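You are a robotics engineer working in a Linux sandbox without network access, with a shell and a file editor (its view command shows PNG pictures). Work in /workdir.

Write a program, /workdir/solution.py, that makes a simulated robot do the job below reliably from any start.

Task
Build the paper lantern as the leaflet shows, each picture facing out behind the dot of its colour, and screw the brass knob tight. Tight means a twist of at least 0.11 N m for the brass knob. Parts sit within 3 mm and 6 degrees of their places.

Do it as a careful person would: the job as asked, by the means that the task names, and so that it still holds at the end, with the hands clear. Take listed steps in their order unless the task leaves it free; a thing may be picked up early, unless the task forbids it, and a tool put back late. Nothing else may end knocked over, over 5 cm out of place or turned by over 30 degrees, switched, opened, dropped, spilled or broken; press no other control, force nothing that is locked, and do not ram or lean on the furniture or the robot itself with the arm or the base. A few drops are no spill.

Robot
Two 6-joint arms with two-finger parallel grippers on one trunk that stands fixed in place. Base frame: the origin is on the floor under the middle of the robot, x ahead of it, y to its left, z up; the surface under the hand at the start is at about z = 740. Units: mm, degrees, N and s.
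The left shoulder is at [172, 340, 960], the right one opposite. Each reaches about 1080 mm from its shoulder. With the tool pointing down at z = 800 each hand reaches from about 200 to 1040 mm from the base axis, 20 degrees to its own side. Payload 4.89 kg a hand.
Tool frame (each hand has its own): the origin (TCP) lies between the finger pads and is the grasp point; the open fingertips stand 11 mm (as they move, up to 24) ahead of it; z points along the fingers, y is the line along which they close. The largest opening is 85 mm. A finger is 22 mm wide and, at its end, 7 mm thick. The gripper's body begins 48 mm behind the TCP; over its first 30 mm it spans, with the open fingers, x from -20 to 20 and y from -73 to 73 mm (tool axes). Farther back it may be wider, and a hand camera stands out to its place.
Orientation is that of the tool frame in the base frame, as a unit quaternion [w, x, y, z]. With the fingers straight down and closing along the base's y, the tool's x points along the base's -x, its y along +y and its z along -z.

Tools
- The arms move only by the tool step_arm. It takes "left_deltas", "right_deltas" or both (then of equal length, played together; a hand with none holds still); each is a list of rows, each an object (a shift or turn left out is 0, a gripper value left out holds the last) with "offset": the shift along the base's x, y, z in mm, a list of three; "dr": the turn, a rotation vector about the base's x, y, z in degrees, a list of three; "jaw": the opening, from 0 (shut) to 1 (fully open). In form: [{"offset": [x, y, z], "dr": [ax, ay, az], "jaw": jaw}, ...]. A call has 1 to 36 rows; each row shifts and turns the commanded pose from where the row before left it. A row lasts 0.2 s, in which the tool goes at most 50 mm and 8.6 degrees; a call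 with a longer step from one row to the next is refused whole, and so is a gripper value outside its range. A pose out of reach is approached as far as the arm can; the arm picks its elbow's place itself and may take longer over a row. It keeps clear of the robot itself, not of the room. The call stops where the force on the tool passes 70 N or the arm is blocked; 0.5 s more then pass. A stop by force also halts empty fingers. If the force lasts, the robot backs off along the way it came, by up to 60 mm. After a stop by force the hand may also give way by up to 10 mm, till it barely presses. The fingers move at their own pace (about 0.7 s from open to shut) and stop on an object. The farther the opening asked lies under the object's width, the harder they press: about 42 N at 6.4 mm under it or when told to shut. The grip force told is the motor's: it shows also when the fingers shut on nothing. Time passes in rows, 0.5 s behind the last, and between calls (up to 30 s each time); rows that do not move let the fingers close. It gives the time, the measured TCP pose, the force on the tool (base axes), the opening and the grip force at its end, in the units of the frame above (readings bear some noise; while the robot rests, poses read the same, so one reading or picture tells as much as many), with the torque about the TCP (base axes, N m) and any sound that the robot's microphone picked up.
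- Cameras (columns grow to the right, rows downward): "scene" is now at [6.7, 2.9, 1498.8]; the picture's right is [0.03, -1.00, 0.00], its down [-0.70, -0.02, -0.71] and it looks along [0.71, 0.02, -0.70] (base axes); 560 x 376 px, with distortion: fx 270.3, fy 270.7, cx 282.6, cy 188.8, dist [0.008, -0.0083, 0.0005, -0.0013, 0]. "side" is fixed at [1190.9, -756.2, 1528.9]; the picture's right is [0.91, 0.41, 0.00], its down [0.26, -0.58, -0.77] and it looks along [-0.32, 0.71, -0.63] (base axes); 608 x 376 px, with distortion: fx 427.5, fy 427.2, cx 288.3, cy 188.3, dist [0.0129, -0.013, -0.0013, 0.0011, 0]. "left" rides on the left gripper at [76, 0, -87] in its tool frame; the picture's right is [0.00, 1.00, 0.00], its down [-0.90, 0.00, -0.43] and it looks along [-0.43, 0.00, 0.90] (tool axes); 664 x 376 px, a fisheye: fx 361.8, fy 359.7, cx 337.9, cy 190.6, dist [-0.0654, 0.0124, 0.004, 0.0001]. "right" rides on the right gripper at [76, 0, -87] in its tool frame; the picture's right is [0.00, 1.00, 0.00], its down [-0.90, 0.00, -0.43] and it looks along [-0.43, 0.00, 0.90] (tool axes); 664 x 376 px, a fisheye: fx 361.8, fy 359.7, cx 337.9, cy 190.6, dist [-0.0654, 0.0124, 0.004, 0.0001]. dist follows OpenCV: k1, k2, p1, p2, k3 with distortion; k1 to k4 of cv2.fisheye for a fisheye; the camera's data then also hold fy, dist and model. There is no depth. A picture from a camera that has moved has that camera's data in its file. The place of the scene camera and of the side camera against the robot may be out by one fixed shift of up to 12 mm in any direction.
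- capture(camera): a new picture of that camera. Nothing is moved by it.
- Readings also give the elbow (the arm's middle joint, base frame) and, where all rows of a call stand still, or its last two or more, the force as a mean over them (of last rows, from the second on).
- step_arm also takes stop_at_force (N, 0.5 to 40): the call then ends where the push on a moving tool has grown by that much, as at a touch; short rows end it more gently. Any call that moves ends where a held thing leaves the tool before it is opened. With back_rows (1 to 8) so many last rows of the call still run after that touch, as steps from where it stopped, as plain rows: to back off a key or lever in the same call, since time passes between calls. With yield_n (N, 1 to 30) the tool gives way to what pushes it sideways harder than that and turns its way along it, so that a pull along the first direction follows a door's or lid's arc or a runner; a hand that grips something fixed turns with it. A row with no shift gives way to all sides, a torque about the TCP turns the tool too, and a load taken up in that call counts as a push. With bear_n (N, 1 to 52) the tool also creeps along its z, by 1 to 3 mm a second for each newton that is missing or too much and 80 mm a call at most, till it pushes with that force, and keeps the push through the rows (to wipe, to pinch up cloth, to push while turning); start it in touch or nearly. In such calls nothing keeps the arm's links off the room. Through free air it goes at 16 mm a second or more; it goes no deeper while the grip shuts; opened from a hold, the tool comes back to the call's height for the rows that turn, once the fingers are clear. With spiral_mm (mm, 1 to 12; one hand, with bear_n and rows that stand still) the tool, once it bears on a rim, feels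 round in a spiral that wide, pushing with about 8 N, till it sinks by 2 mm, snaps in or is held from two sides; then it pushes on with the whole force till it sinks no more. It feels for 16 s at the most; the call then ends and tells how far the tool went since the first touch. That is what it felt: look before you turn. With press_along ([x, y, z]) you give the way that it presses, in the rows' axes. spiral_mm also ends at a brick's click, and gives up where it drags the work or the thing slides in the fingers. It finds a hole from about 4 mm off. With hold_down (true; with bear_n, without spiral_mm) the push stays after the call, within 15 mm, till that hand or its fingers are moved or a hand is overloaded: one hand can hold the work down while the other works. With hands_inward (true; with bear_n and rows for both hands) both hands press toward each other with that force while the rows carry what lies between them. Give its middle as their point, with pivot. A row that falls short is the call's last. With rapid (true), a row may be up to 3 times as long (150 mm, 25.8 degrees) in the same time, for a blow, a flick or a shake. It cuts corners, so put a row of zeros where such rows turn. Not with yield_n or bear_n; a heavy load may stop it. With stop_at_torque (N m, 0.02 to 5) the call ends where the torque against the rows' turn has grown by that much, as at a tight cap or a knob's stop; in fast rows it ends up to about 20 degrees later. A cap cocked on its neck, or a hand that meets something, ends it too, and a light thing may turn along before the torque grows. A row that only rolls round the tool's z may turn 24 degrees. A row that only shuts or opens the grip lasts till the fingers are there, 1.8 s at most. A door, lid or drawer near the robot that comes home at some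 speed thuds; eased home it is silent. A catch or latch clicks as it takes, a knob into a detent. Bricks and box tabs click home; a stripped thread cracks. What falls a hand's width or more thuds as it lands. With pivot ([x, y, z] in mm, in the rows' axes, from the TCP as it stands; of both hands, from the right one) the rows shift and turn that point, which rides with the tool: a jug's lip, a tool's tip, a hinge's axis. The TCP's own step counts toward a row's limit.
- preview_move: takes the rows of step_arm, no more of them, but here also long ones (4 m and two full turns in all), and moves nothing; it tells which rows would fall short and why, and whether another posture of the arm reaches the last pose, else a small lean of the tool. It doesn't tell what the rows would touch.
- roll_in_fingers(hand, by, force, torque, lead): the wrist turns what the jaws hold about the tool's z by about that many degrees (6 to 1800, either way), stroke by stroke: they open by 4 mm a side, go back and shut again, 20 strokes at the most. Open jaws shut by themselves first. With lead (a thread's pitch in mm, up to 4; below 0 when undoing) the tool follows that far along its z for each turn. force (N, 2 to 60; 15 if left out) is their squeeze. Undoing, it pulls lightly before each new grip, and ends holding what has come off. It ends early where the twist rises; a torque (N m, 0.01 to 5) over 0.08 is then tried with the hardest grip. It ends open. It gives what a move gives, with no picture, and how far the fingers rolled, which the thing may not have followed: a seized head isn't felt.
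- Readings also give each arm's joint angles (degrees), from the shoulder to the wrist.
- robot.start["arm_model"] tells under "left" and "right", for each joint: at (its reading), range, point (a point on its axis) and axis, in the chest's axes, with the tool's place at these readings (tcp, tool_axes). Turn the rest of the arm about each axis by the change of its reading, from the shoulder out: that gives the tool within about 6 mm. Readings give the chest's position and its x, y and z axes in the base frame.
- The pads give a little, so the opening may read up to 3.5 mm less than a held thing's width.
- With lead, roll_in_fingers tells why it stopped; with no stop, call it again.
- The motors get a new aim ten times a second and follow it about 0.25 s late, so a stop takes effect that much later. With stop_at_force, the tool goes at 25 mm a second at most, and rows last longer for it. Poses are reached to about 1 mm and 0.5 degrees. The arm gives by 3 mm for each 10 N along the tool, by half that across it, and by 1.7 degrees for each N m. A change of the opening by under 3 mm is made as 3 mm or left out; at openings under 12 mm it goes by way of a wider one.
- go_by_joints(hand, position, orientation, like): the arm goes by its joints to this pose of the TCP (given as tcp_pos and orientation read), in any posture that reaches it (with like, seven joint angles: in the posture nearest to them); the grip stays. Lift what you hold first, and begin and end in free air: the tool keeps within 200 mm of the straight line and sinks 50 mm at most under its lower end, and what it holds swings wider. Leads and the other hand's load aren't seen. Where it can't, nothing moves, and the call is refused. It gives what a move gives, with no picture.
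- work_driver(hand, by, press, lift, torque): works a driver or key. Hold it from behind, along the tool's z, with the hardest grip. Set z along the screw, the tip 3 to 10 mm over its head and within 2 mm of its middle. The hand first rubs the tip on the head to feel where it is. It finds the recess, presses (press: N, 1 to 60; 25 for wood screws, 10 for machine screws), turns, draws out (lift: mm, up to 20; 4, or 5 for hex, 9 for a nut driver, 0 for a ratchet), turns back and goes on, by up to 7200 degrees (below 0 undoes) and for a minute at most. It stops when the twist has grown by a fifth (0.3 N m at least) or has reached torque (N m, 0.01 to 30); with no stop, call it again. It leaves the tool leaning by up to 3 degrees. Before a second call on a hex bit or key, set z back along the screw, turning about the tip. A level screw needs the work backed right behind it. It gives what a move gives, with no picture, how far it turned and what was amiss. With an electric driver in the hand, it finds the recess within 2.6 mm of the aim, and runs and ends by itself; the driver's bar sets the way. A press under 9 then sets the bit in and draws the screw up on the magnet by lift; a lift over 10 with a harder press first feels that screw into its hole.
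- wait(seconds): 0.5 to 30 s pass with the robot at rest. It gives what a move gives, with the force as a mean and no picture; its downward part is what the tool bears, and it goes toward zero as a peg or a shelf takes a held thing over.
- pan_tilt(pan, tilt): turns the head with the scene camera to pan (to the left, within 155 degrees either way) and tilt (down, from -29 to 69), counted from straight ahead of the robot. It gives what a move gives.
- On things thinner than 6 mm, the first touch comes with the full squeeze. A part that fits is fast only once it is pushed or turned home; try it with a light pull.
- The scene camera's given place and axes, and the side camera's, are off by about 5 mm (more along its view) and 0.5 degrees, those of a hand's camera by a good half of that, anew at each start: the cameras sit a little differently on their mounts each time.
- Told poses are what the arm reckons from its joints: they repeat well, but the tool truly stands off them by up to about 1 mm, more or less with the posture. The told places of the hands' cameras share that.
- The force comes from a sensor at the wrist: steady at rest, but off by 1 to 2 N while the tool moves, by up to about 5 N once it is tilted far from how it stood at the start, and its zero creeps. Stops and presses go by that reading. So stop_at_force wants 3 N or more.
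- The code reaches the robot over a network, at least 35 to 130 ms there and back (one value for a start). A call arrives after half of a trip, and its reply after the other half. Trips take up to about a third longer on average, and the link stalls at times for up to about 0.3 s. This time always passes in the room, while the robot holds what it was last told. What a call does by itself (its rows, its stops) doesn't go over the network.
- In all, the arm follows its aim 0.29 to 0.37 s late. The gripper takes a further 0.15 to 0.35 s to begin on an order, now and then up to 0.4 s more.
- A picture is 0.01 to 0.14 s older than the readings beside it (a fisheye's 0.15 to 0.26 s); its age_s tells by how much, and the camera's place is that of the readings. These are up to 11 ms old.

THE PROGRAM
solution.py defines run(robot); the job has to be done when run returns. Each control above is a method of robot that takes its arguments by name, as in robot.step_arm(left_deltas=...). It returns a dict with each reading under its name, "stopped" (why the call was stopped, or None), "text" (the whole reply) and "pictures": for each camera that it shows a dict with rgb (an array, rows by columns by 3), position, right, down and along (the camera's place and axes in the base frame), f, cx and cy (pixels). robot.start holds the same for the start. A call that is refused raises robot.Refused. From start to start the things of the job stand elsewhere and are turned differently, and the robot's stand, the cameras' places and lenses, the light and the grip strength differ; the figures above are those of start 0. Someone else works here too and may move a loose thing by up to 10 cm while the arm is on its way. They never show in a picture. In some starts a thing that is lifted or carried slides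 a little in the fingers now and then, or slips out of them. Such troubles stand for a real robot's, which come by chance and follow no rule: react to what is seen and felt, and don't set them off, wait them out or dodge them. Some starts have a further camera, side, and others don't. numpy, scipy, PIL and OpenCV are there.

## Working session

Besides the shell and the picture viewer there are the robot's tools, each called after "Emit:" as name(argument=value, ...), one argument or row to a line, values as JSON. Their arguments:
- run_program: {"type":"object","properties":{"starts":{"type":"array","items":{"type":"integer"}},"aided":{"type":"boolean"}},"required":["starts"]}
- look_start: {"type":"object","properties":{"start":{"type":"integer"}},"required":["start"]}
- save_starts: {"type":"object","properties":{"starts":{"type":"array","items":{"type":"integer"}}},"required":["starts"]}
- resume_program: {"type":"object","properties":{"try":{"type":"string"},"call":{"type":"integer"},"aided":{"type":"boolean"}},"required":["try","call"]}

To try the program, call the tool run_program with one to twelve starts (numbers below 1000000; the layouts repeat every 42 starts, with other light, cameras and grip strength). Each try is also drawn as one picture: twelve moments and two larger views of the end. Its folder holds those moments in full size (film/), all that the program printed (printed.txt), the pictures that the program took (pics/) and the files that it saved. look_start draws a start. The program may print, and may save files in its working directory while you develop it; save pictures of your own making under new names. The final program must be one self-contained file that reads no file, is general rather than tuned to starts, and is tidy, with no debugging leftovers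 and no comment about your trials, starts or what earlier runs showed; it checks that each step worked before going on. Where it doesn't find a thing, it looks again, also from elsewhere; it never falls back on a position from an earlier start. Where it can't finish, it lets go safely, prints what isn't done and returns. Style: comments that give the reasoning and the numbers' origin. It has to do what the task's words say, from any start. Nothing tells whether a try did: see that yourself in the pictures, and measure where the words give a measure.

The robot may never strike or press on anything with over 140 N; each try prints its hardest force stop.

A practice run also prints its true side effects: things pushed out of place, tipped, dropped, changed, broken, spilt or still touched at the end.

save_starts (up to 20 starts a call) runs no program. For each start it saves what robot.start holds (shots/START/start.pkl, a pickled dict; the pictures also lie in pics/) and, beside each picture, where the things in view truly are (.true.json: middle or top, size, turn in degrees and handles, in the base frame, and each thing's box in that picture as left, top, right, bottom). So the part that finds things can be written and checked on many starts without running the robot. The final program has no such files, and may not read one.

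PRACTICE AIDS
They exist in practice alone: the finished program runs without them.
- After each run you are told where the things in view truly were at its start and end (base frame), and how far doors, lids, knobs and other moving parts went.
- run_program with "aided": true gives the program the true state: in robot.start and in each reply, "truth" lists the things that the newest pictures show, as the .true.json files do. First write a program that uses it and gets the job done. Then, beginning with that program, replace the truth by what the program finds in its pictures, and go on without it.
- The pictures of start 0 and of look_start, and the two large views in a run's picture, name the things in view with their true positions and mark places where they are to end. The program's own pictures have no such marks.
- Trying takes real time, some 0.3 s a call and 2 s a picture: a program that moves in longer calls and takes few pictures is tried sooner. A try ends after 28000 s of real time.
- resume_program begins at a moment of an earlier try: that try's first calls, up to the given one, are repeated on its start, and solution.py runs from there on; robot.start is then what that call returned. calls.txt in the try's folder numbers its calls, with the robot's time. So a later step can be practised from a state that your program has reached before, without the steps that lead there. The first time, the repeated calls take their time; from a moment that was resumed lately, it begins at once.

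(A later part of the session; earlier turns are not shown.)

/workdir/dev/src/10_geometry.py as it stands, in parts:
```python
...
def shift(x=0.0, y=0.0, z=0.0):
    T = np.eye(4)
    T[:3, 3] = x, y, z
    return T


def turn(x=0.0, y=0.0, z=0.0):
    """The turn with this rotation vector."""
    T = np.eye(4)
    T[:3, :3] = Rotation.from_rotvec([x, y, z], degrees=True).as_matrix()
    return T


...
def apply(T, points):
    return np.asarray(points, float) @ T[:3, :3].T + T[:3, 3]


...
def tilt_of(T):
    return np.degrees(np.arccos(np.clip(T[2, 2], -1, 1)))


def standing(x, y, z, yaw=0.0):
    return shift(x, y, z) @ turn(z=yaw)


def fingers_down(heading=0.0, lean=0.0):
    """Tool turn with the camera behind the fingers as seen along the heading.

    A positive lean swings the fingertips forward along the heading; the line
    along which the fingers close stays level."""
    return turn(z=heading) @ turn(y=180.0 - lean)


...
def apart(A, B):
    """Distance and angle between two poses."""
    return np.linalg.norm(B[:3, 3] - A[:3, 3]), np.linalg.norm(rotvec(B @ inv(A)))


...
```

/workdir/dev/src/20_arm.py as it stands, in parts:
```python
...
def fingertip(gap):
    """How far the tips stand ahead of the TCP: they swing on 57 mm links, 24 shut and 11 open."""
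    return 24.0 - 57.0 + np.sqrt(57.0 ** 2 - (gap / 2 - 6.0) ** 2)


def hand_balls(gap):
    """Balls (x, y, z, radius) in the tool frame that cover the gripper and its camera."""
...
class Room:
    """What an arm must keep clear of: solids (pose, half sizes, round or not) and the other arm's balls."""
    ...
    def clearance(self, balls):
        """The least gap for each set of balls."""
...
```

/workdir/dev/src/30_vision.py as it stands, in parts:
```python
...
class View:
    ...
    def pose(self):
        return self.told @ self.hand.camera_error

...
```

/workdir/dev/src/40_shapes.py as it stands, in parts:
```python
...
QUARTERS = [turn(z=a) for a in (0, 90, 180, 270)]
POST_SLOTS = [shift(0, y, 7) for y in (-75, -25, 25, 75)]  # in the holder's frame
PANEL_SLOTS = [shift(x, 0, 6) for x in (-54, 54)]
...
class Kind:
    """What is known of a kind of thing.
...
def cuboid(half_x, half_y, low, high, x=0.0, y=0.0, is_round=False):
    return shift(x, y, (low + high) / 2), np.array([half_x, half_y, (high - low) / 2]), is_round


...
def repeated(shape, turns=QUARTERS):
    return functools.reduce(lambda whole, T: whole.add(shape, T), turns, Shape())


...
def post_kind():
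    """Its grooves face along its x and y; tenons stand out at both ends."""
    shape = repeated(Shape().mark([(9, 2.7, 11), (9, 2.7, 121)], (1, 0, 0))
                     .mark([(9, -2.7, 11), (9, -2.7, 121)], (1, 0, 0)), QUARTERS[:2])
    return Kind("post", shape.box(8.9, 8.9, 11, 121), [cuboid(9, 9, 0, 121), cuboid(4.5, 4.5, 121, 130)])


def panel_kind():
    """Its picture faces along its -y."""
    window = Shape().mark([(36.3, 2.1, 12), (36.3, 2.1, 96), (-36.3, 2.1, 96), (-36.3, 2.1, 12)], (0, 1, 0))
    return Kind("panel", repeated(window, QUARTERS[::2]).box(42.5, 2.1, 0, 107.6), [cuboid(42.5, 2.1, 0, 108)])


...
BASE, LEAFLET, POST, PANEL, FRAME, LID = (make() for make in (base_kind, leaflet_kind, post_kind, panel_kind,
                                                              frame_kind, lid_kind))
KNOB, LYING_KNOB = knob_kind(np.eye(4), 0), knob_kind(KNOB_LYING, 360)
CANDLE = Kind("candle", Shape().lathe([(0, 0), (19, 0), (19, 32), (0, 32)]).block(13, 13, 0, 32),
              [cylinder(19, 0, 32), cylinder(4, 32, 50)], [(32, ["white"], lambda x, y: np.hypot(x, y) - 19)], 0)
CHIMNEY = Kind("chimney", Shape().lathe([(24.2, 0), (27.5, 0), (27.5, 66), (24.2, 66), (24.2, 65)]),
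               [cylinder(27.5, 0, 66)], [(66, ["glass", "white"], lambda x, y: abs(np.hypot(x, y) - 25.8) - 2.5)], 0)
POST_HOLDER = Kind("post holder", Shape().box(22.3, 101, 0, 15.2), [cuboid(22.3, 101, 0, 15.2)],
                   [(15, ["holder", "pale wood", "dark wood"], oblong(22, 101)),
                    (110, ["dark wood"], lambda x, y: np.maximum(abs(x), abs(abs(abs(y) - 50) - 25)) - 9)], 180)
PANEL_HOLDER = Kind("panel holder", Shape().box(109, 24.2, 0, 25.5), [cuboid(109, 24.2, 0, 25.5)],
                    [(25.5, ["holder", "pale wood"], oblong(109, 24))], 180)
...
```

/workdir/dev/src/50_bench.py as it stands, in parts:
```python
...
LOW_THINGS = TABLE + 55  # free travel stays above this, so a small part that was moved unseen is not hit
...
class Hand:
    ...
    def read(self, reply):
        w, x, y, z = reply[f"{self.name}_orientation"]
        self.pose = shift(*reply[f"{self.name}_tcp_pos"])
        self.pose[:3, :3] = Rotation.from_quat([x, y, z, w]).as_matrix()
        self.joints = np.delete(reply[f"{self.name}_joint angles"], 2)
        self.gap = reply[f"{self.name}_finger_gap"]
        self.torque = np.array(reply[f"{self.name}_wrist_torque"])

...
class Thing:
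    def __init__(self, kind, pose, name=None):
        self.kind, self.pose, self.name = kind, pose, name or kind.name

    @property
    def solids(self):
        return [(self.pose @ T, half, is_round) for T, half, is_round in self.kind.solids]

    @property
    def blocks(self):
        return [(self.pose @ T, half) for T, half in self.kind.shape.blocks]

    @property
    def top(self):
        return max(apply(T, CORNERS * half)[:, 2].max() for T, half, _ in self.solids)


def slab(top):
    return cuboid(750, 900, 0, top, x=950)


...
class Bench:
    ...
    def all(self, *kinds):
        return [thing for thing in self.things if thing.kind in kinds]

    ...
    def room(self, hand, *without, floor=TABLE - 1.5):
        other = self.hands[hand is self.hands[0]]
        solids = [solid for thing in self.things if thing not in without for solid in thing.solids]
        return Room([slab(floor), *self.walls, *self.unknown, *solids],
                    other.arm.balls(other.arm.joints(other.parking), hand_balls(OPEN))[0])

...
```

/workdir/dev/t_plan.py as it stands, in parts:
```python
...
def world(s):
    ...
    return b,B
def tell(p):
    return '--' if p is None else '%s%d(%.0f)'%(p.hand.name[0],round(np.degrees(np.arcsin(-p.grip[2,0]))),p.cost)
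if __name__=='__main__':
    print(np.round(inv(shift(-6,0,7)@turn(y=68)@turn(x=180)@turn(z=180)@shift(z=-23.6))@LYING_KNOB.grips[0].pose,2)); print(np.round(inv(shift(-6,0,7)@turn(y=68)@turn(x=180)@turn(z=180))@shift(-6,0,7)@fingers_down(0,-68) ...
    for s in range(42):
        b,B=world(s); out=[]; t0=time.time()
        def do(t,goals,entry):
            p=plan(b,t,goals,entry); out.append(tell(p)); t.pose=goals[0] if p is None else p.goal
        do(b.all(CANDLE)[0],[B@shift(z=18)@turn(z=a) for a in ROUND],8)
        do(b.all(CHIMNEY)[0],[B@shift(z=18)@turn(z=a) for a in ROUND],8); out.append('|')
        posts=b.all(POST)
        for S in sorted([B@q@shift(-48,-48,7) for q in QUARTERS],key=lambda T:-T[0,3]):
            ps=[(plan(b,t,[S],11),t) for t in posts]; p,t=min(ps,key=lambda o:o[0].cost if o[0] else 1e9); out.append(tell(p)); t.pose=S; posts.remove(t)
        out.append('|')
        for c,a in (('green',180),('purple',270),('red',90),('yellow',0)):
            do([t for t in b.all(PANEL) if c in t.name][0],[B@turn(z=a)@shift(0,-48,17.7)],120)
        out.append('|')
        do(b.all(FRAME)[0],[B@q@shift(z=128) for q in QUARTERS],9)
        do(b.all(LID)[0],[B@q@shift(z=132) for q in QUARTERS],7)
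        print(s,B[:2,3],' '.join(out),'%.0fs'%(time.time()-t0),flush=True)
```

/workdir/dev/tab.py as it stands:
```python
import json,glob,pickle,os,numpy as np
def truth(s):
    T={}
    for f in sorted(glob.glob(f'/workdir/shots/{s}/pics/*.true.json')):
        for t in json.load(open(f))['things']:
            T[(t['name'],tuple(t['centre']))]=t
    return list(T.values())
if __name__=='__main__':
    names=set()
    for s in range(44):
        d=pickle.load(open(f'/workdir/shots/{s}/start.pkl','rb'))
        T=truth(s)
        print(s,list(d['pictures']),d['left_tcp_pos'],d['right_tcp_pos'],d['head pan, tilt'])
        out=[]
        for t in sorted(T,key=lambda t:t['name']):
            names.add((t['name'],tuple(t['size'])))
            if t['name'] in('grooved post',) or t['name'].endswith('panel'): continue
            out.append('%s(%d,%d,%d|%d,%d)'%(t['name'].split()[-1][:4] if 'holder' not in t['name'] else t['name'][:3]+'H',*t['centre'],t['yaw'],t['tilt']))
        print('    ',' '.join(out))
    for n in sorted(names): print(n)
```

```bash
cd /workdir/dev; cat > src/60_grips.py <<'E'
# ----------------------------------------------------------------------------
# Choosing a hand and a grip
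# ----------------------------------------------------------------------------

Grip = collections.namedtuple("Grip", "pose cost blind")
Plan = collections.namedtuple("Plan", "cost hand grip goal")
NO_PLAN = Plan(np.inf, None, None, None)
ROUND, SQUARE = range(0, 360, 20), range(0, 360, 90)


def pinch(width, low, heading, lean):
    """The tool's pose in a thing's frame, with the pads over its axis and their lowest corner at the height low."""
    back = 9.0  # the pads bear this far behind the tips
    height = low + back * np.cos(np.radians(lean)) + 11 * abs(np.sin(np.radians(lean)))
    return shift(z=height) @ fingers_down(heading, lean) @ shift(z=back - fingertip(width))


def handle(kind, width, squeeze, spare, low, headings, most_lean, spots=((np.eye(4), 0),)):
    """The jaws shut to squeeze under the thing's width and open to spare over it.

    A lean buys reach at some cost. Leaning back hides the thing's lower end
    from the camera, which costs more where it has to be fitted in."""
    kind.width, kind.shut, kind.opening = width, max(width - squeeze, 0), width + spare
    kind.grips = [Grip(spot @ pinch(width, low, heading, lean), cost + (lean / 20) ** 2, (min(lean, 0) / 10) ** 2)
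                  for spot, cost in spots for heading in headings for lean in range(-most_lean, most_lean + 1, 5)]


# The fingers stay above the candle's ring; they take posts and panels by their upper ends,
# the frame by one bar, the lid by its boss and the knob by its collar.
handle(CANDLE, 38, 6, 24, 12, ROUND, 50)
handle(CHIMNEY, 55, 5, 24, 38, ROUND, 50)
handle(POST, 18, 8, 13, 93, SQUARE, 45)
handle(PANEL, 4.2, 5, 16, 86, (0, 180), 60, [(shift(x), abs(x) / 20) for x in (0, -12, 12)])
handle(FRAME, 22, 8, 20, 1.5, (0, 180), 45, [(T @ shift(x, 49), abs(x) / 20) for T in QUARTERS for x in (0, -22, 22)])
handle(LID, 26, 8, 20, 13.5, SQUARE, 50)
handle(KNOB, 24.8, 8, 18, 2, ROUND, 35)
handle(LYING_KNOB, 24.8, 8, 18, 2, (), 0)
# On its side the knob is taken from over its tip, with the fingertips 6 mm past its axis. The
# least angle to that axis, 68 degrees, leaves the fingers' corners 1 mm over the table.
LYING_KNOB.grips = [Grip(shift(-6, 0, 7) @ fingers_down(0, -angle) @ shift(z=-fingertip(24.8)), abs(angle - 103) / 30,
                         (angle - 68) / 6) for angle in range(68, 135, 5)]


def strain(hand, room, poses, opening):
    """What it costs to stand at these poses with that opening: near the joints' ends, or near other things."""
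    joints = [hand.arm.joints(T) for T in poses]
    if any(q is None for q in joints):
        return np.inf
    balls = hand.arm.balls(joints, hand_balls(opening))
    balls[..., 3] += 0.25 * np.maximum(balls[..., 3] - 16, 0)  # more room for the links than for the fingers
    gap = room.clearance(balls).min()
    spare = np.minimum(joints - JOINT_LOW, JOINT_HIGH - joints).min()
    return np.inf if gap < 1 else 6 / gap + 3 * max(1 - spare / 20, 0) ** 2 + abs(joints[0][5]) / 300


def headroom(thing, grip, entry=0.0):
    """How far the tool rises to take its open fingers, or the thing, clear of the place where the thing rests."""
    tips = apply(thing.pose @ grip, [(x, 0, fingertip(thing.kind.opening)) for x in (-11, 11)])[:, 2].min()
    low, high = thing.heights
    return max(high + 14 - tips, LOW_THINGS + 8 - min(low, tips), entry + 8)


class Planner:
    """Plans for one thing among the others as they stand; each tool pose is judged only once."""

    def __init__(self, bench, thing):
        self.kind, self.known = thing.kind, {}
        self.rooms = {hand: bench.room(hand, thing) for hand in bench.hands}
        self.grips = sorted(thing.kind.grips, key=lambda grip: grip.cost)

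    def cost_at(self, hand, pose, grip, entry):
        tool = pose @ grip
        key = hand, entry, *np.round(tool[:3], 2).ravel()
        if key not in self.known:
            self.known[key] = np.inf
            if hand.arm.joints(tool) is not None:
                rise = headroom(Thing(self.kind, pose), grip, entry)
                line = [shift(z=z) @ tool for z in (0, rise, rise / 2, 12)]
                self.known[key] = strain(hand, self.rooms[hand], line, self.kind.opening)
        return self.known[key]

    def plan(self, start, goals, entry=0.0, most=np.inf):
        """The least costly hand, grip and goal for a straight lift and a straight descent."""
        best = NO_PLAN
        for (grip, cost, blind), hand in itertools.product(self.grips, self.rooms):
            cost += blind * (entry > 0)
            if cost < most:
                cost += self.cost_at(hand, start, grip, 0.0)
            for goal in goals:
                if cost < most and cost + self.cost_at(hand, goal, grip, entry) < most:
                    best = Plan(cost + self.cost_at(hand, goal, grip, entry), hand, grip, goal)
                    most = best.cost
        return best


def variants(kind, pose):
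    """The poses in which a thing of this kind looks the same."""
    upright = kind is LYING_KNOB and tilt_of(pose) < 45
    return [shift(*pose[:3, 3]) @ turn(z=a) @ shift(*-pose[:3, 3]) @ pose
            for a in range(0, 360, 20 if upright else kind.period or 20)]


def stopovers(bench, thing):
    """Places to put a thing down so as to take it anew: free slots of its holder's kind, or free spots of table."""
    if thing.kind in (POST, PANEL):
        holder, slots, turns = ((POST_HOLDER, POST_SLOTS, QUARTERS) if thing.kind is POST
                                else (PANEL_HOLDER, PANEL_SLOTS, QUARTERS[::2]))
        places = [rack.pose @ slot for rack in bench.all(holder) for slot in slots]
        return [T @ quarter for T in places for quarter in turns if all(
            apart(T, other.pose)[0] > 20 for other in bench.all(thing.kind) if other is not thing)]
    spots = np.array([(x, y, TABLE + 10) for x in range(450, 851, 25) for y in range(-450, 451, 25)], float)
    balls = np.c_[spots, np.zeros(len(spots))][:, None]
    gaps = bench.room(bench.hands[0], thing, floor=0).clearance(balls) - 1.42 * thing.kind.radius
    # Roomy spots at an easy distance from the robot come first, and among those the nearer ones.
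    merit = (np.minimum(gaps, 110) - 0.3 * abs(spots[:, 0] - 650)
             - 0.05 * np.linalg.norm(spots - thing.pose[:3, 3], axis=1))
    places = []
    while len(places) < 6 and merit[gaps > 30].max(initial=-np.inf) > -np.inf:
        spot = spots[np.where(gaps > 30, merit, -np.inf).argmax()]
        places.append(spot)
        merit[np.linalg.norm(spots - spot, axis=1) < 120] = -np.inf
    return [standing(x, y, TABLE, yaw) @ thing.kind.rest for x, y, _ in places
            for yaw in range(0, thing.kind.period or 1, 45)]


def choose(bench, thing, seat, entry, later=()):
    """The plan for a thing's next move: to its seat, or to a stopover where that makes it much easier.

    later holds the things that will stand in the lantern by the time this one goes in."""
    now = Planner(bench, thing)
    bench.things += later
    then, places = Planner(bench, thing), stopovers(bench, thing)
    del bench.things[len(bench.things) - len(later):]
    goals = variants(thing.kind, seat)
    best = then.plan(thing.pose, goals, entry)
    most = best.cost - 6  # a second pick is worth as much as a lean of 50 degrees
    for place in places:
        second = then.plan(place, goals, entry, most)
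        if second.hand:
            first = now.plan(thing.pose, variants(thing.kind, place), 0.0, most - second.cost)
            if first.hand:
                best, most = first, first.cost + second.cost - 0.5
    return best
E
python3 - <<'E'
s=open('src/50_bench.py').read()
s=s.replace('''    @property
    def top(self):
        return max(apply(T, CORNERS * half)[:, 2].max() for T, half, _ in self.solids)
''','''    @property
    def heights(self):
        """Its lowest and its highest point."""
        z = [apply(T, CORNERS * half)[:, 2] for T, half, _ in self.solids]
        return np.min(z), np.max(z)
''')
open('src/50_bench.py','w').write(s)
s=open('src/40_shapes.py').read()
s=s.replace("[cuboid(9, 9, 0, 121), cuboid(4.5, 4.5, 121, 130)])","[cuboid(9, 9, 0, 121), cuboid(4.5, 4.5, 121, 130)], period=360)")
s=s.replace('''    return Kind("panel", repeated(window, QUARTERS[::2]).box(42.5, 2.1, 0, 107.6), [cuboid(42.5, 2.1, 0, 108)])''','''    shape = repeated(window, QUARTERS[::2]).box(42.5, 2.1, 0, 107.6)
    return Kind("panel", shape, [cuboid(42.5, 2.1, 0, 108)], period=360)''')
open('src/40_shapes.py','w').write(s)
s=open('t_plan.py').read()
s=s[:s.index('def tell')]+'''def tell(p):
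    return '--' if p.hand is None else '%s%d(%.0f)'%(p.hand.name[0],round(np.degrees(np.arcsin(-p.grip[2,0]))),p.cost)
if __name__=='__main__':
    for s in (map(int,sys.argv[1:]) if sys.argv[1:] else range(42)):
        b,B=world(s); out=[]; t0=time.time()
        sockets=sorted([B@q@shift(-48,-48,7) for q in QUARTERS],key=lambda T:-T[0,3])
        sides={c:B@turn(z=a)@shift(0,-48,17.7) for c,a in (('green',180),('purple',270),('red',90),('yellow',0))}
        ghost=[Thing(POST,S) for S in sockets]+[Thing(PANEL,S) for S in sides.values()]
        late=[(FRAME,B@shift(z=128),9),(LID,B@shift(z=132),7),(LYING_KNOB,B@shift(z=163),4)]
        for K,S,e in late:
            t=b.all(K)[0]; p=choose(b,t,S,e,list(ghost))
            if p.hand and apart(p.goal,S)[0]>5: out.append('[%s %s]'%(K.name,tell(p))); t.pose=p.goal
            ghost.append(Thing(K,S))
        def do(t,S,entry):
            o=[]
            for k in range(3):
                p=choose(b,t,S,entry); o.append(tell(p)); t.pose=S if p.hand is None else p.goal
                if apart(t.pose,S)[0]<5: break
            out.append('>'.join(o))
        do(b.all(CANDLE)[0],B@shift(z=18),8); do(b.all(CHIMNEY)[0],B@shift(z=18),8); out.append('|')
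        posts=b.all(POST)
        for S in sockets:
            t=min(posts,key=lambda t:Planner(b,t).plan(t.pose,[S],11).cost); do(t,S,11); posts.remove(t)
        out.append('|')
        for c,S in sides.items(): do([t for t in b.all(PANEL) if c in t.name][0],S,120)
        out.append('|')
        for K,S,e in late: do(b.all(K)[0],S,e)
        print(s,'%d,%d'%tuple(B[:2,3]),' '.join(out),'%.0fs'%(time.time()-t0),flush=True)
'''
open('t_plan.py','w').write(s)
E
(python3 t_plan.py $(seq 0 20) > /tmp/p1 & python3 t_plan.py $(seq 21 41) > /tmp/p2; wait); cat /tmp/p1 /tmp/p2 | sed 's/[lr]-\?[05]([012])/./g'
```

```text
0 850,0 . . | l20(2) l10(2) . . | . . r15(1) r35(5) | r25(4) . l-68(5) 4s
1 750,-50 [knob l-77(1)] . . | . . . . | . . . . | . . l-68(4) 8s
2 700,50 . . | . . . . | . . . . | . . l-78(5) 4s
3 750,-100 [knob l-77(1)] . . | . . . . | . . . . | . . l-68(4) 6s
4 750,0 . . | . . . . | . . . . | . . l-68(5) 5s
5 800,50 [knob l-77(2)] . . | . . . . | . . r15(1) r25(3) | . . r-68(4) 8s
6 750,-100 . . | . . . . | . . . . | . . l-68(4) 7s
7 750,-100 . . | l15(1) . . . | . . . . | . . l-78(6) 5s
8 800,-100 l10(1) . | l25(2) l10(1) . . | . . . . | . l10(1) l-68(4) 4s
9 800,-100 l15(1) . | l25(2) l15(2) . . | . . . . | . . l-78(6) 4s
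10 650,0 [knob l-77(1)] . . | . . . . | . . . . | . . l-68(4) 7s
11 850,0 [knob l-77(2)] . . | l20(2) l10(1) . . | . . r15(1) r35(5) | . . l-68(5) 7s
12 850,-50 . l25(2) | l25(3) l15(2) . l10(1) | . . r10(1) r30(3) | -- l10(1) r-68(5) 16s
13 850,0 [knob l-67(3)] . . | l20(2) l20(2) . . | . . l15(1) r35(5) | r10(2) . r-68(5) 9s
14 700,-50 . . | . . . . | . . . . | . . l-68(4) 6s
15 800,-50 [knob l-77(2)] . . | l15(1) l10(1) . . | . . . r10(1) | . . l-68(4) 8s
16 750,-100 [knob l-77(1)] . l10(1) | l15(1) . . . | . . . . | . . l-68(4) 7s
17 800,-50 . . | l15(1) l10(1) . . | . . . r10(1) | . . l-68(4) 5s
18 850,0 [knob l-77(1)] . . | l20(2) l10(1) . . | . . r15(1) r35(5) | r20(3) . l-68(5) 6s
19 800,-50 l40(5) . | . l10(1) . . | . . . r10(1) | . . r-68(5) 4s
20 750,-50 [knob l-77(2)] . . | . . . . | . . . . | . . l-68(4) 7s
21 800,-100 . . | l25(2) l15(2) . . | . . . . | . . l-78(6) 4s
22 750,0 . . | . . . . | . . . . | . . l-68(5) 5s
23 800,50 . . | . . . . | . . l15(1) r25(3) | . . l-68(4) 4s
24 700,-50 [knob r-77(2)] . . | . . . . | . . . . | . . r-68(4) 7s
25 800,-50 [knob l-77(1)] . . | l15(1) l10(1) . . | . . . r10(1) | . . l-68(4) 6s
26 850,50 . l25(2) | l15(1) l10(1) . . | r10(1) r10(1) l20(2) r45(7) | . . l-68(4) 4s
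27 850,50 [knob r-77(2)] . l15(1) | l15(1) l10(1) . . | r10(1) r10(1) l10(1) r45(7) | . . r-68(4) 7s
28 800,0 . . | l10(1) . . . | . . . r15(2) | . l15(2) l-68(5) 5s
29 850,-50 [knob l-77(1)] . l40(5) | l25(3) l15(2) . l10(1) | . . r10(1) r30(4) | . l15(2) l-68(4) 6s
30 800,0 [knob l-77(2)] . . | l10(1) . . . | . . . r15(2) | r15(2) l10(2) l-68(5) 7s
31 850,0 [knob l-77(2)] . . | l20(2) l20(2) . . | . . . r30(7) | . . l-68(4) 8s
32 850,0 . . | l20(2) l20(2) . . | . . l15(1) r35(5) | . . l-68(5) 4s
33 800,-50 [knob l-82(1)] . . | l15(1) l10(1) . . | . . . r10(1) | . . l-68(4) 7s
34 700,-100 [knob r-77(1)] . . | . . . . | . . . . | . . r-68(4) 7s
35 900,-50 -- l15(1) | -- l25(4) l10(1) l20(1) | r10(1) r10(1) r20(2) .>r55(12) | . l20(2) l-68(4) 11s
36 700,50 [knob r-77(2)] . . | . . . . | . . . . | . . l-68(4) 8s
37 800,50 [lid l30(4)] . l10(1) | . . . . | . . . l20(2) | . . l-68(5) 6s
38 750,0 [knob l-77(2)] . . | . . . . | . . . . | . . l-68(4) 7s
39 800,-100 . l10(1) | r20(2) l15(1) . . | . . . . | r20(3) l15(1) l-73(5) 4s
40 900,-100 [knob l-77(2)] . r15(1) | -- l35(5) l10(1) l25(2) | . r10(1) r15(1) r50(11) | r35(6) . l-68(4) 7s
41 700,-50 . . | . . . . | . . . . | . . l-68(4) 5s
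```

```bash
cd /workdir/dev; cat > /tmp/a.py <<'E'
__name__='x'; exec(open('/workdir/dev/t_plan.py').read())
for s,K in ((12,FRAME),(35,CANDLE)):
    b,B=world(s); t=b.all(K)[0]; print(s,[(o.name[-9:],o.pose[:2,3].round()) for o in b.things if o.pose[0,3]>800])
    res=[]
    for h in b.hands:
        for G,c,_ in K.grips:
            T=t.pose@G; q=h.arm.joints(T); hr=headroom(t,G)
            if q is None: continue
            up=max([z for z in range(0,90,5) if h.arm.joints(shift(z=z)@T) is not None])
            balls=h.arm.balls([q],hand_balls(K.opening)); balls[...,3]+=0.25*np.maximum(balls[...,3]-16,0)
            gaps=[(Room(o.solids,np.array([[0,0,9999,1.]])).clearance(balls)[0],o.name) for o in b.things if o is not t]+[(Room([slab(TABLE-1.5)],np.array([[0,0,9999,1.]])).clearance(balls)[0],'table')]
            res.append((min(gaps)[0],h.name,round(np.degrees(np.arcsin(-G[2,0]))),up,round(hr),min(gaps)[1],q.round()))
    for r in sorted(res,key=lambda r:-min(r[0],5)-min(r[3]-r[4],0)/3)[:8]: print('  %.1f'%r[0],*r[1:])
E
python3 /tmp/a.py
```

```text
12 [('s chimney', array([1014.,  144.])), ('oved post', array([928., 393.])), ('oved post', array([883., 371.])), ('oved post', array([838., 350.])), ('kgo panel', array([ 955., -391.])), ('boo panel', array([ 912., -490.])), ('top frame', array([1052., -129.])), ('st holder', array([860., 360.])), ('el holder', array([ 934., -441.])), ('base', array([850., -50.]))]
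  -10.1 right -40 85 63 leaflet [  11.   75.   42.  154.  106. -159.]
  -10.1 right 40 85 63 leaflet [ 11.  75.  42. 154. 106.  21.]
  -11.0 right -35 85 63 leaflet [  11.   75.   38.  146.  104. -159.]
  -11.0 right 35 85 63 leaflet [ 11.  75.  38. 146. 104.  21.]
  -14.2 right -45 85 63 leaflet [  12.   76.   44.  162.  108. -161.]
  -14.2 right 45 85 63 leaflet [ 12.  76.  44. 162. 108.  19.]
  -17.8 right -30 85 63 leaflet [  10.   76.   34.  137.  102. -158.]
  -17.8 right 30 85 63 leaflet [ 10.  76.  34. 137. 102.  22.]
35 [('ry candle', array([1044.,  -96.])), ('oved post', array([1010.,  432.])), ('oved post', array([961., 421.])), ('oved post', array([912., 410.])), ('oved post', array([863., 400.])), ('kgo panel', array([ 852., -415.])), ('boo panel', array([ 896., -514.])), ('top frame', array([ 946., -257.])), ('ntern lid', array([815., 221.])), ('rass knob', array([852., 115.])), ('st holder', array([936., 416.])), ('el holder', array([ 874., -465.])), ('base', array([900., -50.]))]
  -12.2 right 45 85 63 leaflet [  8.  79.  35. 158.  77. -13.]
  -12.2 right -45 85 63 leaflet [  8.  79.  35. 158.  77. 167.]
  -14.0 right 40 85 63 leaflet [  8.  80.  31. 149.  79. -14.]
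  -14.0 right -40 85 63 leaflet [  8.  80.  31. 149.  79. 166.]
  -15.0 right 50 85 63 leaflet [  7.  80.  38. 166.  76. -12.]
  -15.0 right -50 85 63 leaflet [  7.  80.  38. 166.  76. 168.]
  -21.5 right -35 85 63 leaflet [  8.  81.  24. 139.  80. 165.]
  -21.5 right 35 85 63 leaflet [  8.  81.  24. 139.  80. -15.]
```

```bash
cd /workdir/dev; ls -la . src; cat src/10_geometry.py src/20_arm.py
```

```text
.:
total 108
drwxr-xr-x 4 agent agent 4096 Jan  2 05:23 .
drwxr-xr-x 7 agent agent 4096 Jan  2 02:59 ..
drwxr-xr-x 2 agent agent 4096 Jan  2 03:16 __pycache__
-rw-r--r-- 1 agent agent  725 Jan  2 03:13 bases.json
-rw-r--r-- 1 agent agent  847 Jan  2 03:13 bases.py
-rw-r--r-- 1 agent agent 1523 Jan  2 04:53 cal.py
-rw-r--r-- 1 agent agent  402 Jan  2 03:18 caps.py
-rw-r--r-- 1 agent agent 4176 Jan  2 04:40 collect.py
-rw-r--r-- 1 agent agent 1749 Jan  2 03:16 devtools.py
-rw-r--r-- 1 agent agent 3342 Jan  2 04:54 dims.py
-rw-r--r-- 1 agent agent 2931 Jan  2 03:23 exp_common.py
-rw-r--r-- 1 agent agent 1558 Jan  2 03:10 kin0.py
-rw-r--r-- 1 agent agent 3709 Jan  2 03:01 lib.py
-rw-r--r-- 1 agent agent  818 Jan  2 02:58 mont.py
-rwxr-xr-x 1 agent agent  229 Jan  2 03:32 pr.sh
-rw-r--r-- 1 agent agent 1130 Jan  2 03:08 rect1.py
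-rw-r--r-- 1 agent agent  519 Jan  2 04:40 show.py
drwxr-xr-x 2 agent agent 4096 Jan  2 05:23 src
-rw-r--r-- 1 agent agent 1040 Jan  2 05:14 t_find.py
-rw-r--r-- 1 agent agent  971 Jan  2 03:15 t_kin.py
-rw-r--r-- 1 agent agent 2752 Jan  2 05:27 t_plan.py
-rw-r--r-- 1 agent agent 1234 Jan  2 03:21 t_reach.py
-rw-r--r-- 1 agent agent  935 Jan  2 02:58 tab.py
-rw-r--r-- 1 agent agent  306 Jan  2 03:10 top0.py
-rw-r--r-- 1 agent agent 1646 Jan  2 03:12 top1.py
-rw-r--r-- 1 agent agent 3303 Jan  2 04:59 vdev.py

src:
total 72
drwxr-xr-x 2 agent agent  4096 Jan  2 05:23 .
drwxr-xr-x 4 agent agent  4096 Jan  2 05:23 ..
-rw-r--r-- 1 agent agent  1975 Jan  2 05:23 10_geometry.py
-rw-r--r-- 1 agent agent  8208 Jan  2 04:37 20_arm.py
-rw-r--r-- 1 agent agent 16035 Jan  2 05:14 30_vision.py
-rw-r--r-- 1 agent agent  9047 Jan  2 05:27 40_shapes.py
-rw-r--r-- 1 agent agent  8837 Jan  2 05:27 50_bench.py
-rw-r--r-- 1 agent agent  7695 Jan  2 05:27 60_grips.py
import collections
import functools
import itertools

import cv2
import numpy as np
from scipy import ndimage, optimize
from scipy.spatial.transform import Rotation

# ----------------------------------------------------------------------------
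# Poses: 4 x 4 matrices in the base frame, mm and degrees
# ----------------------------------------------------------------------------

UP = np.array([0.0, 0.0, 1.0])


def shift(x=0.0, y=0.0, z=0.0):
    T = np.eye(4)
    T[:3, 3] = x, y, z
    return T


def turn(x=0.0, y=0.0, z=0.0):
    """The turn with this rotation vector."""
    T = np.eye(4)
    T[:3, :3] = Rotation.from_rotvec([x, y, z], degrees=True).as_matrix()
    return T


def inv(T):
    return np.linalg.inv(T)


def apply(T, points):
    return np.asarray(points, float) @ T[:3, :3].T + T[:3, 3]


def unit(v):
    return v / (np.linalg.norm(v, axis=-1, keepdims=True) + 1e-12)


def rotvec(T):
    return Rotation.from_matrix(T[:3, :3]).as_rotvec(degrees=True)


def yaw_of(T):
    return np.degrees(np.arctan2(T[1, 0], T[0, 0]))


def tilt_of(T):
    return np.degrees(np.arccos(np.clip(T[2, 2], -1, 1)))


def standing(x, y, z, yaw=0.0):
    return shift(x, y, z) @ turn(z=yaw)


def fingers_down(heading=0.0, lean=0.0):
    """Tool turn with the camera behind the fingers as seen along the heading.

    A positive lean swings the fingertips forward along the heading; the line
    along which the fingers close stays level."""
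    return turn(z=heading) @ turn(y=180.0 - lean)


def between(A, B, share):
    """The pose that lies this share of the straight way from A to B."""
    T = turn(*(share * rotvec(B @ inv(A)))) @ A
    T[:3, 3] = A[:3, 3] + share * (B[:3, 3] - A[:3, 3])
    return T


def apart(A, B):
    """Distance and angle between two poses."""
    return np.linalg.norm(B[:3, 3] - A[:3, 3]), np.linalg.norm(rotvec(B @ inv(A)))


class Trouble(Exception):
    """A step did not go as planned; the text says what was seen or felt."""


# ----------------------------------------------------------------------------
# The arms: kinematics, clearance and paths
# ----------------------------------------------------------------------------

TABLE = 740.0
# Link sizes and joint ranges as in robot.start["arm_model"], without its fixed third joint.
UPPER_ARM, FOREARM, SIDE_STEP, WRIST, TOOL = 425.0, 392.0, 134.0, 100.0, 242.0
# The ranges are cut by 5 degrees, and the elbow keeps a bend so that the arm stays in control.
JOINT_LOW = np.array([-165.0, -90.0, 10.0, -61.0, 25.0, -170.0])
JOINT_HIGH = np.array([165.0, 107.0, 159.0, 268.0, 155.0, 170.0])
CAMERA_MOUNT = shift(76, 0, -87) @ turn(y=-25.5) @ turn(z=90)


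def fingertip(gap):
    """How far the tips stand ahead of the TCP: they swing on 57 mm links, 24 shut and 11 open."""
    return 24.0 - 57.0 + np.sqrt(57.0 ** 2 - (gap / 2 - 6.0) ** 2)


def hand_balls(gap):
    """Balls (x, y, z, radius) in the tool frame that cover the gripper and its camera."""
    tip, half = fingertip(gap), gap / 2
    balls = [(0, 0, z, 42) for z in (-105, -145, -185, -225, -265)]
    balls += [(82, 0, -100, 28), (50, 0, -115, 24)]
    for s in (1, -1):
        balls += [(x, s * (half + 3.5), tip - back, 3.6) for x in (-7.5, 0, 7.5) for back in (3.6, 12, 21)]
        balls += [(0, s * (half + 10), tip - 35, 13), (0, s * (half + 18), tip - 52, 16),
                  (0, s * 52, -66, 22), (0, s * 20, -68, 22)]
    return np.array(balls, float)


def box_balls(half, middle=(0, 0, 0)):
    """Balls that fill a box, to stand for a thing in the hand."""
    radius = min(min(half), 12.0)
    axes = [np.linspace(radius - h, h - radius, int((h - radius) // 10) + 1 + (h > radius)) for h in half]
    return np.array([(*np.add(p, middle), radius) for p in itertools.product(*axes)])


class Arm:
    """Closed-form kinematics in the elbow-up posture in which the robot starts."""

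    def __init__(self, name):
        self.name = name
        self.side = 1 if name == "left" else -1
        self.foot = np.array([60.0, 420.0 * self.side, 960.0])

    def axes(self, swing):
        azimuth = -self.side * swing
        out = np.stack([np.cos(azimuth), np.sin(azimuth), 0 * azimuth], -1)
        return out, -self.side * np.cross(UP, out)

    def forward(self, joints):
        """Tool poses and balls that cover the links, for rows of joint angles."""
        q = np.radians(np.atleast_2d(joints))
        out, inward = self.axes(q[:, 0])
        a, b, c, d, e = (v[:, None] for v in (q[:, 1], q[:, 1] + q[:, 2], q[:, 1] + q[:, 2] - q[:, 3],
                                              q[:, 4], q[:, 5]))
        elbow = self.foot + 7 * inward + UPPER_ARM * (out * np.sin(a) + UP * np.cos(a))
        wrist = elbow + FOREARM * (out * np.sin(b) + UP * np.cos(b))
        ahead = out * np.cos(c) - UP * np.sin(c)
        z = inward * np.cos(d) + self.side * np.cross(ahead, inward) * np.sin(d)
        x = -ahead * np.cos(e) + self.side * np.cross(z, ahead) * np.sin(e)
        knuckle = wrist + (SIDE_STEP - 7) * inward
        T = np.tile(np.eye(4), (len(q), 1, 1))
        T[:, :3] = np.stack([x, np.cross(z, x), z, knuckle + WRIST * ahead + TOOL * z], -1)
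        shoulder, upper = self.foot + 138 * inward, elbow + 131 * inward
        links = [(shoulder, upper, 56, 6), (elbow + 15 * inward, upper, 60, 3), (elbow, wrist, 44, 10),
                 (wrist - 20 * inward, knuckle, 44, 4), (knuckle - 20 * ahead, knuckle + WRIST * ahead, 44, 4)]
        balls = [np.c_[p + s * (r - p), np.full(len(q), radius)]
                 for p, r, radius, count in links for s in np.linspace(0, 1, count)]
        return T, np.stack(balls, 1)

    def joints(self, T, slack=0.0):
        """Joint angles for a tool pose, or None where it is out of reach or range."""
        z = T[:3, 2]
        hub = T[:3, 3] - TOOL * z - self.foot
        radius = np.hypot(hub[0], hub[1])
        if radius < SIDE_STEP + 50:
            return None
        swing = -self.side * np.arctan2(hub[1], hub[0]) - np.arcsin(SIDE_STEP / radius)
        out, inward = self.axes(swing)
        ahead = unit(self.side * np.cross(inward, z))
        wrist = hub - WRIST * ahead
        r, h = wrist @ out, wrist[2]
        cos_elbow = (r * r + h * h - UPPER_ARM ** 2 - FOREARM ** 2) / (2 * UPPER_ARM * FOREARM)
        if abs(cos_elbow) >= 1:
            return None
        elbow = np.arccos(cos_elbow)
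        shoulder = np.arctan2(r, h) - np.arctan2(FOREARM * np.sin(elbow), UPPER_ARM + FOREARM * cos_elbow)
        pitch = np.arctan2(-ahead[2], ahead @ out)
        roll = np.arctan2(self.side * np.cross(z, ahead) @ T[:3, 0], -ahead @ T[:3, 0])
        q = np.degrees([swing, shoulder, elbow, shoulder + elbow - pitch, np.arccos(z @ inward), roll])
        return q if np.all((q >= JOINT_LOW - slack) & (q <= JOINT_HIGH + slack)) else None

    def balls(self, joints, tool_balls):
        T, links = self.forward(joints)
        centres = tool_balls[:, :3] @ T[:, :3, :3].transpose(0, 2, 1) + T[:, None, :3, 3]
        radii = np.broadcast_to(tool_balls[:, 3:], centres.shape[:2] + (1,))
        return np.concatenate([links, np.concatenate([centres, radii], -1)], 1)


class Room:
    """What an arm must keep clear of: solids (pose, half sizes, round or not) and the other arm's balls."""

    def __init__(self, solids, others):
        self.solids = [(inv(T), np.array(half, float), is_round) for T, half, is_round in solids]
        self.others = others

    def clearance(self, balls):
        """The least gap for each set of balls."""
        centres, radii = balls[..., :3], balls[..., 3]
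        squares = ((centres ** 2).sum(-1)[..., None] + (self.others[:, :3] ** 2).sum(-1)
                   - 2 * centres @ self.others[:, :3].T)
        gap = (np.sqrt(np.maximum(squares, 0)) - self.others[:, 3]).min(-1)
        for into, half, is_round in self.solids:
            gap = np.minimum(gap, distance_to_solid(apply(into, centres), half, is_round))
        return (gap - radii).min(1)


def distance_to_solid(points, half, is_round):
    """From points in its own frame to a box or an upright cylinder; below 0 inside."""
    over = np.abs(points) - half
    if is_round:
        over = np.stack([np.hypot(points[..., 0], points[..., 1]) - half[0], over[..., 2]], -1)
    return np.sqrt((np.maximum(over, 0) ** 2).sum(-1)) + np.minimum(over.max(-1), 0)


def joint_line(a, b, step):
    # The roll moves nothing far from the tool, so it counts for a quarter.
    count = int(np.max(np.abs(b - a) * [1, 1, 1, 0.6, 0.5, 0.25]) / step) + 2
    return np.linspace(a, b, count)


def find_path(arm, start, goal, tool_balls, room, margin=22.0):
    """Joint angles to pass through from start to goal, or None.

    Where an end lies nearer to something than the margin, the gap has to grow
    from there. A blocked straight way is bent by one or two points, raised
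    ones first."""
    ends = room.clearance(arm.balls([start, goal], tool_balls))

    def free(a, b):
        q = joint_line(a, b, 1.2)
        need = np.full(len(q), margin)
        for end, gap in zip((start, goal), ends):
            need = np.minimum(need, gap - 1.5 + 0.8 * np.abs(q - end)[:, :3].max(1))
        return np.all(room.clearance(arm.balls(q, tool_balls)) >= need)

    if free(start, goal):
        return [goal]

    def raised(q, by):
        # Lifting the shoulder raises the hand; the wrist takes the turn back.
        return np.clip(q + [0, -by, 0, -by, 0, 0], JOINT_LOW, JOINT_HIGH)

    rng = np.random.default_rng(0)
    options = []
    for by in (3, 6, 9, 13, 18, 24, 30):
        options += [[raised((start + goal) / 2, by)], [raised(start, by), raised(goal, by)],
                    [raised(start, by)], [raised(goal, by)]]
    for spread in np.linspace(0.3, 1.5, 150):
        options.append([np.clip(raised(start + share * (goal - start), rng.uniform(0, 30))
                                + spread * rng.normal(0, [12, 8, 15, 15, 8, 10]), JOINT_LOW, JOINT_HIGH)
                        for share in np.sort(rng.uniform(0, 1, rng.integers(1, 3)))])
    for points in options:
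        way = [start, *points, goal]
        if all(free(a, b) for a, b in zip(way, way[1:])):
            return way[1:]
    return None
```

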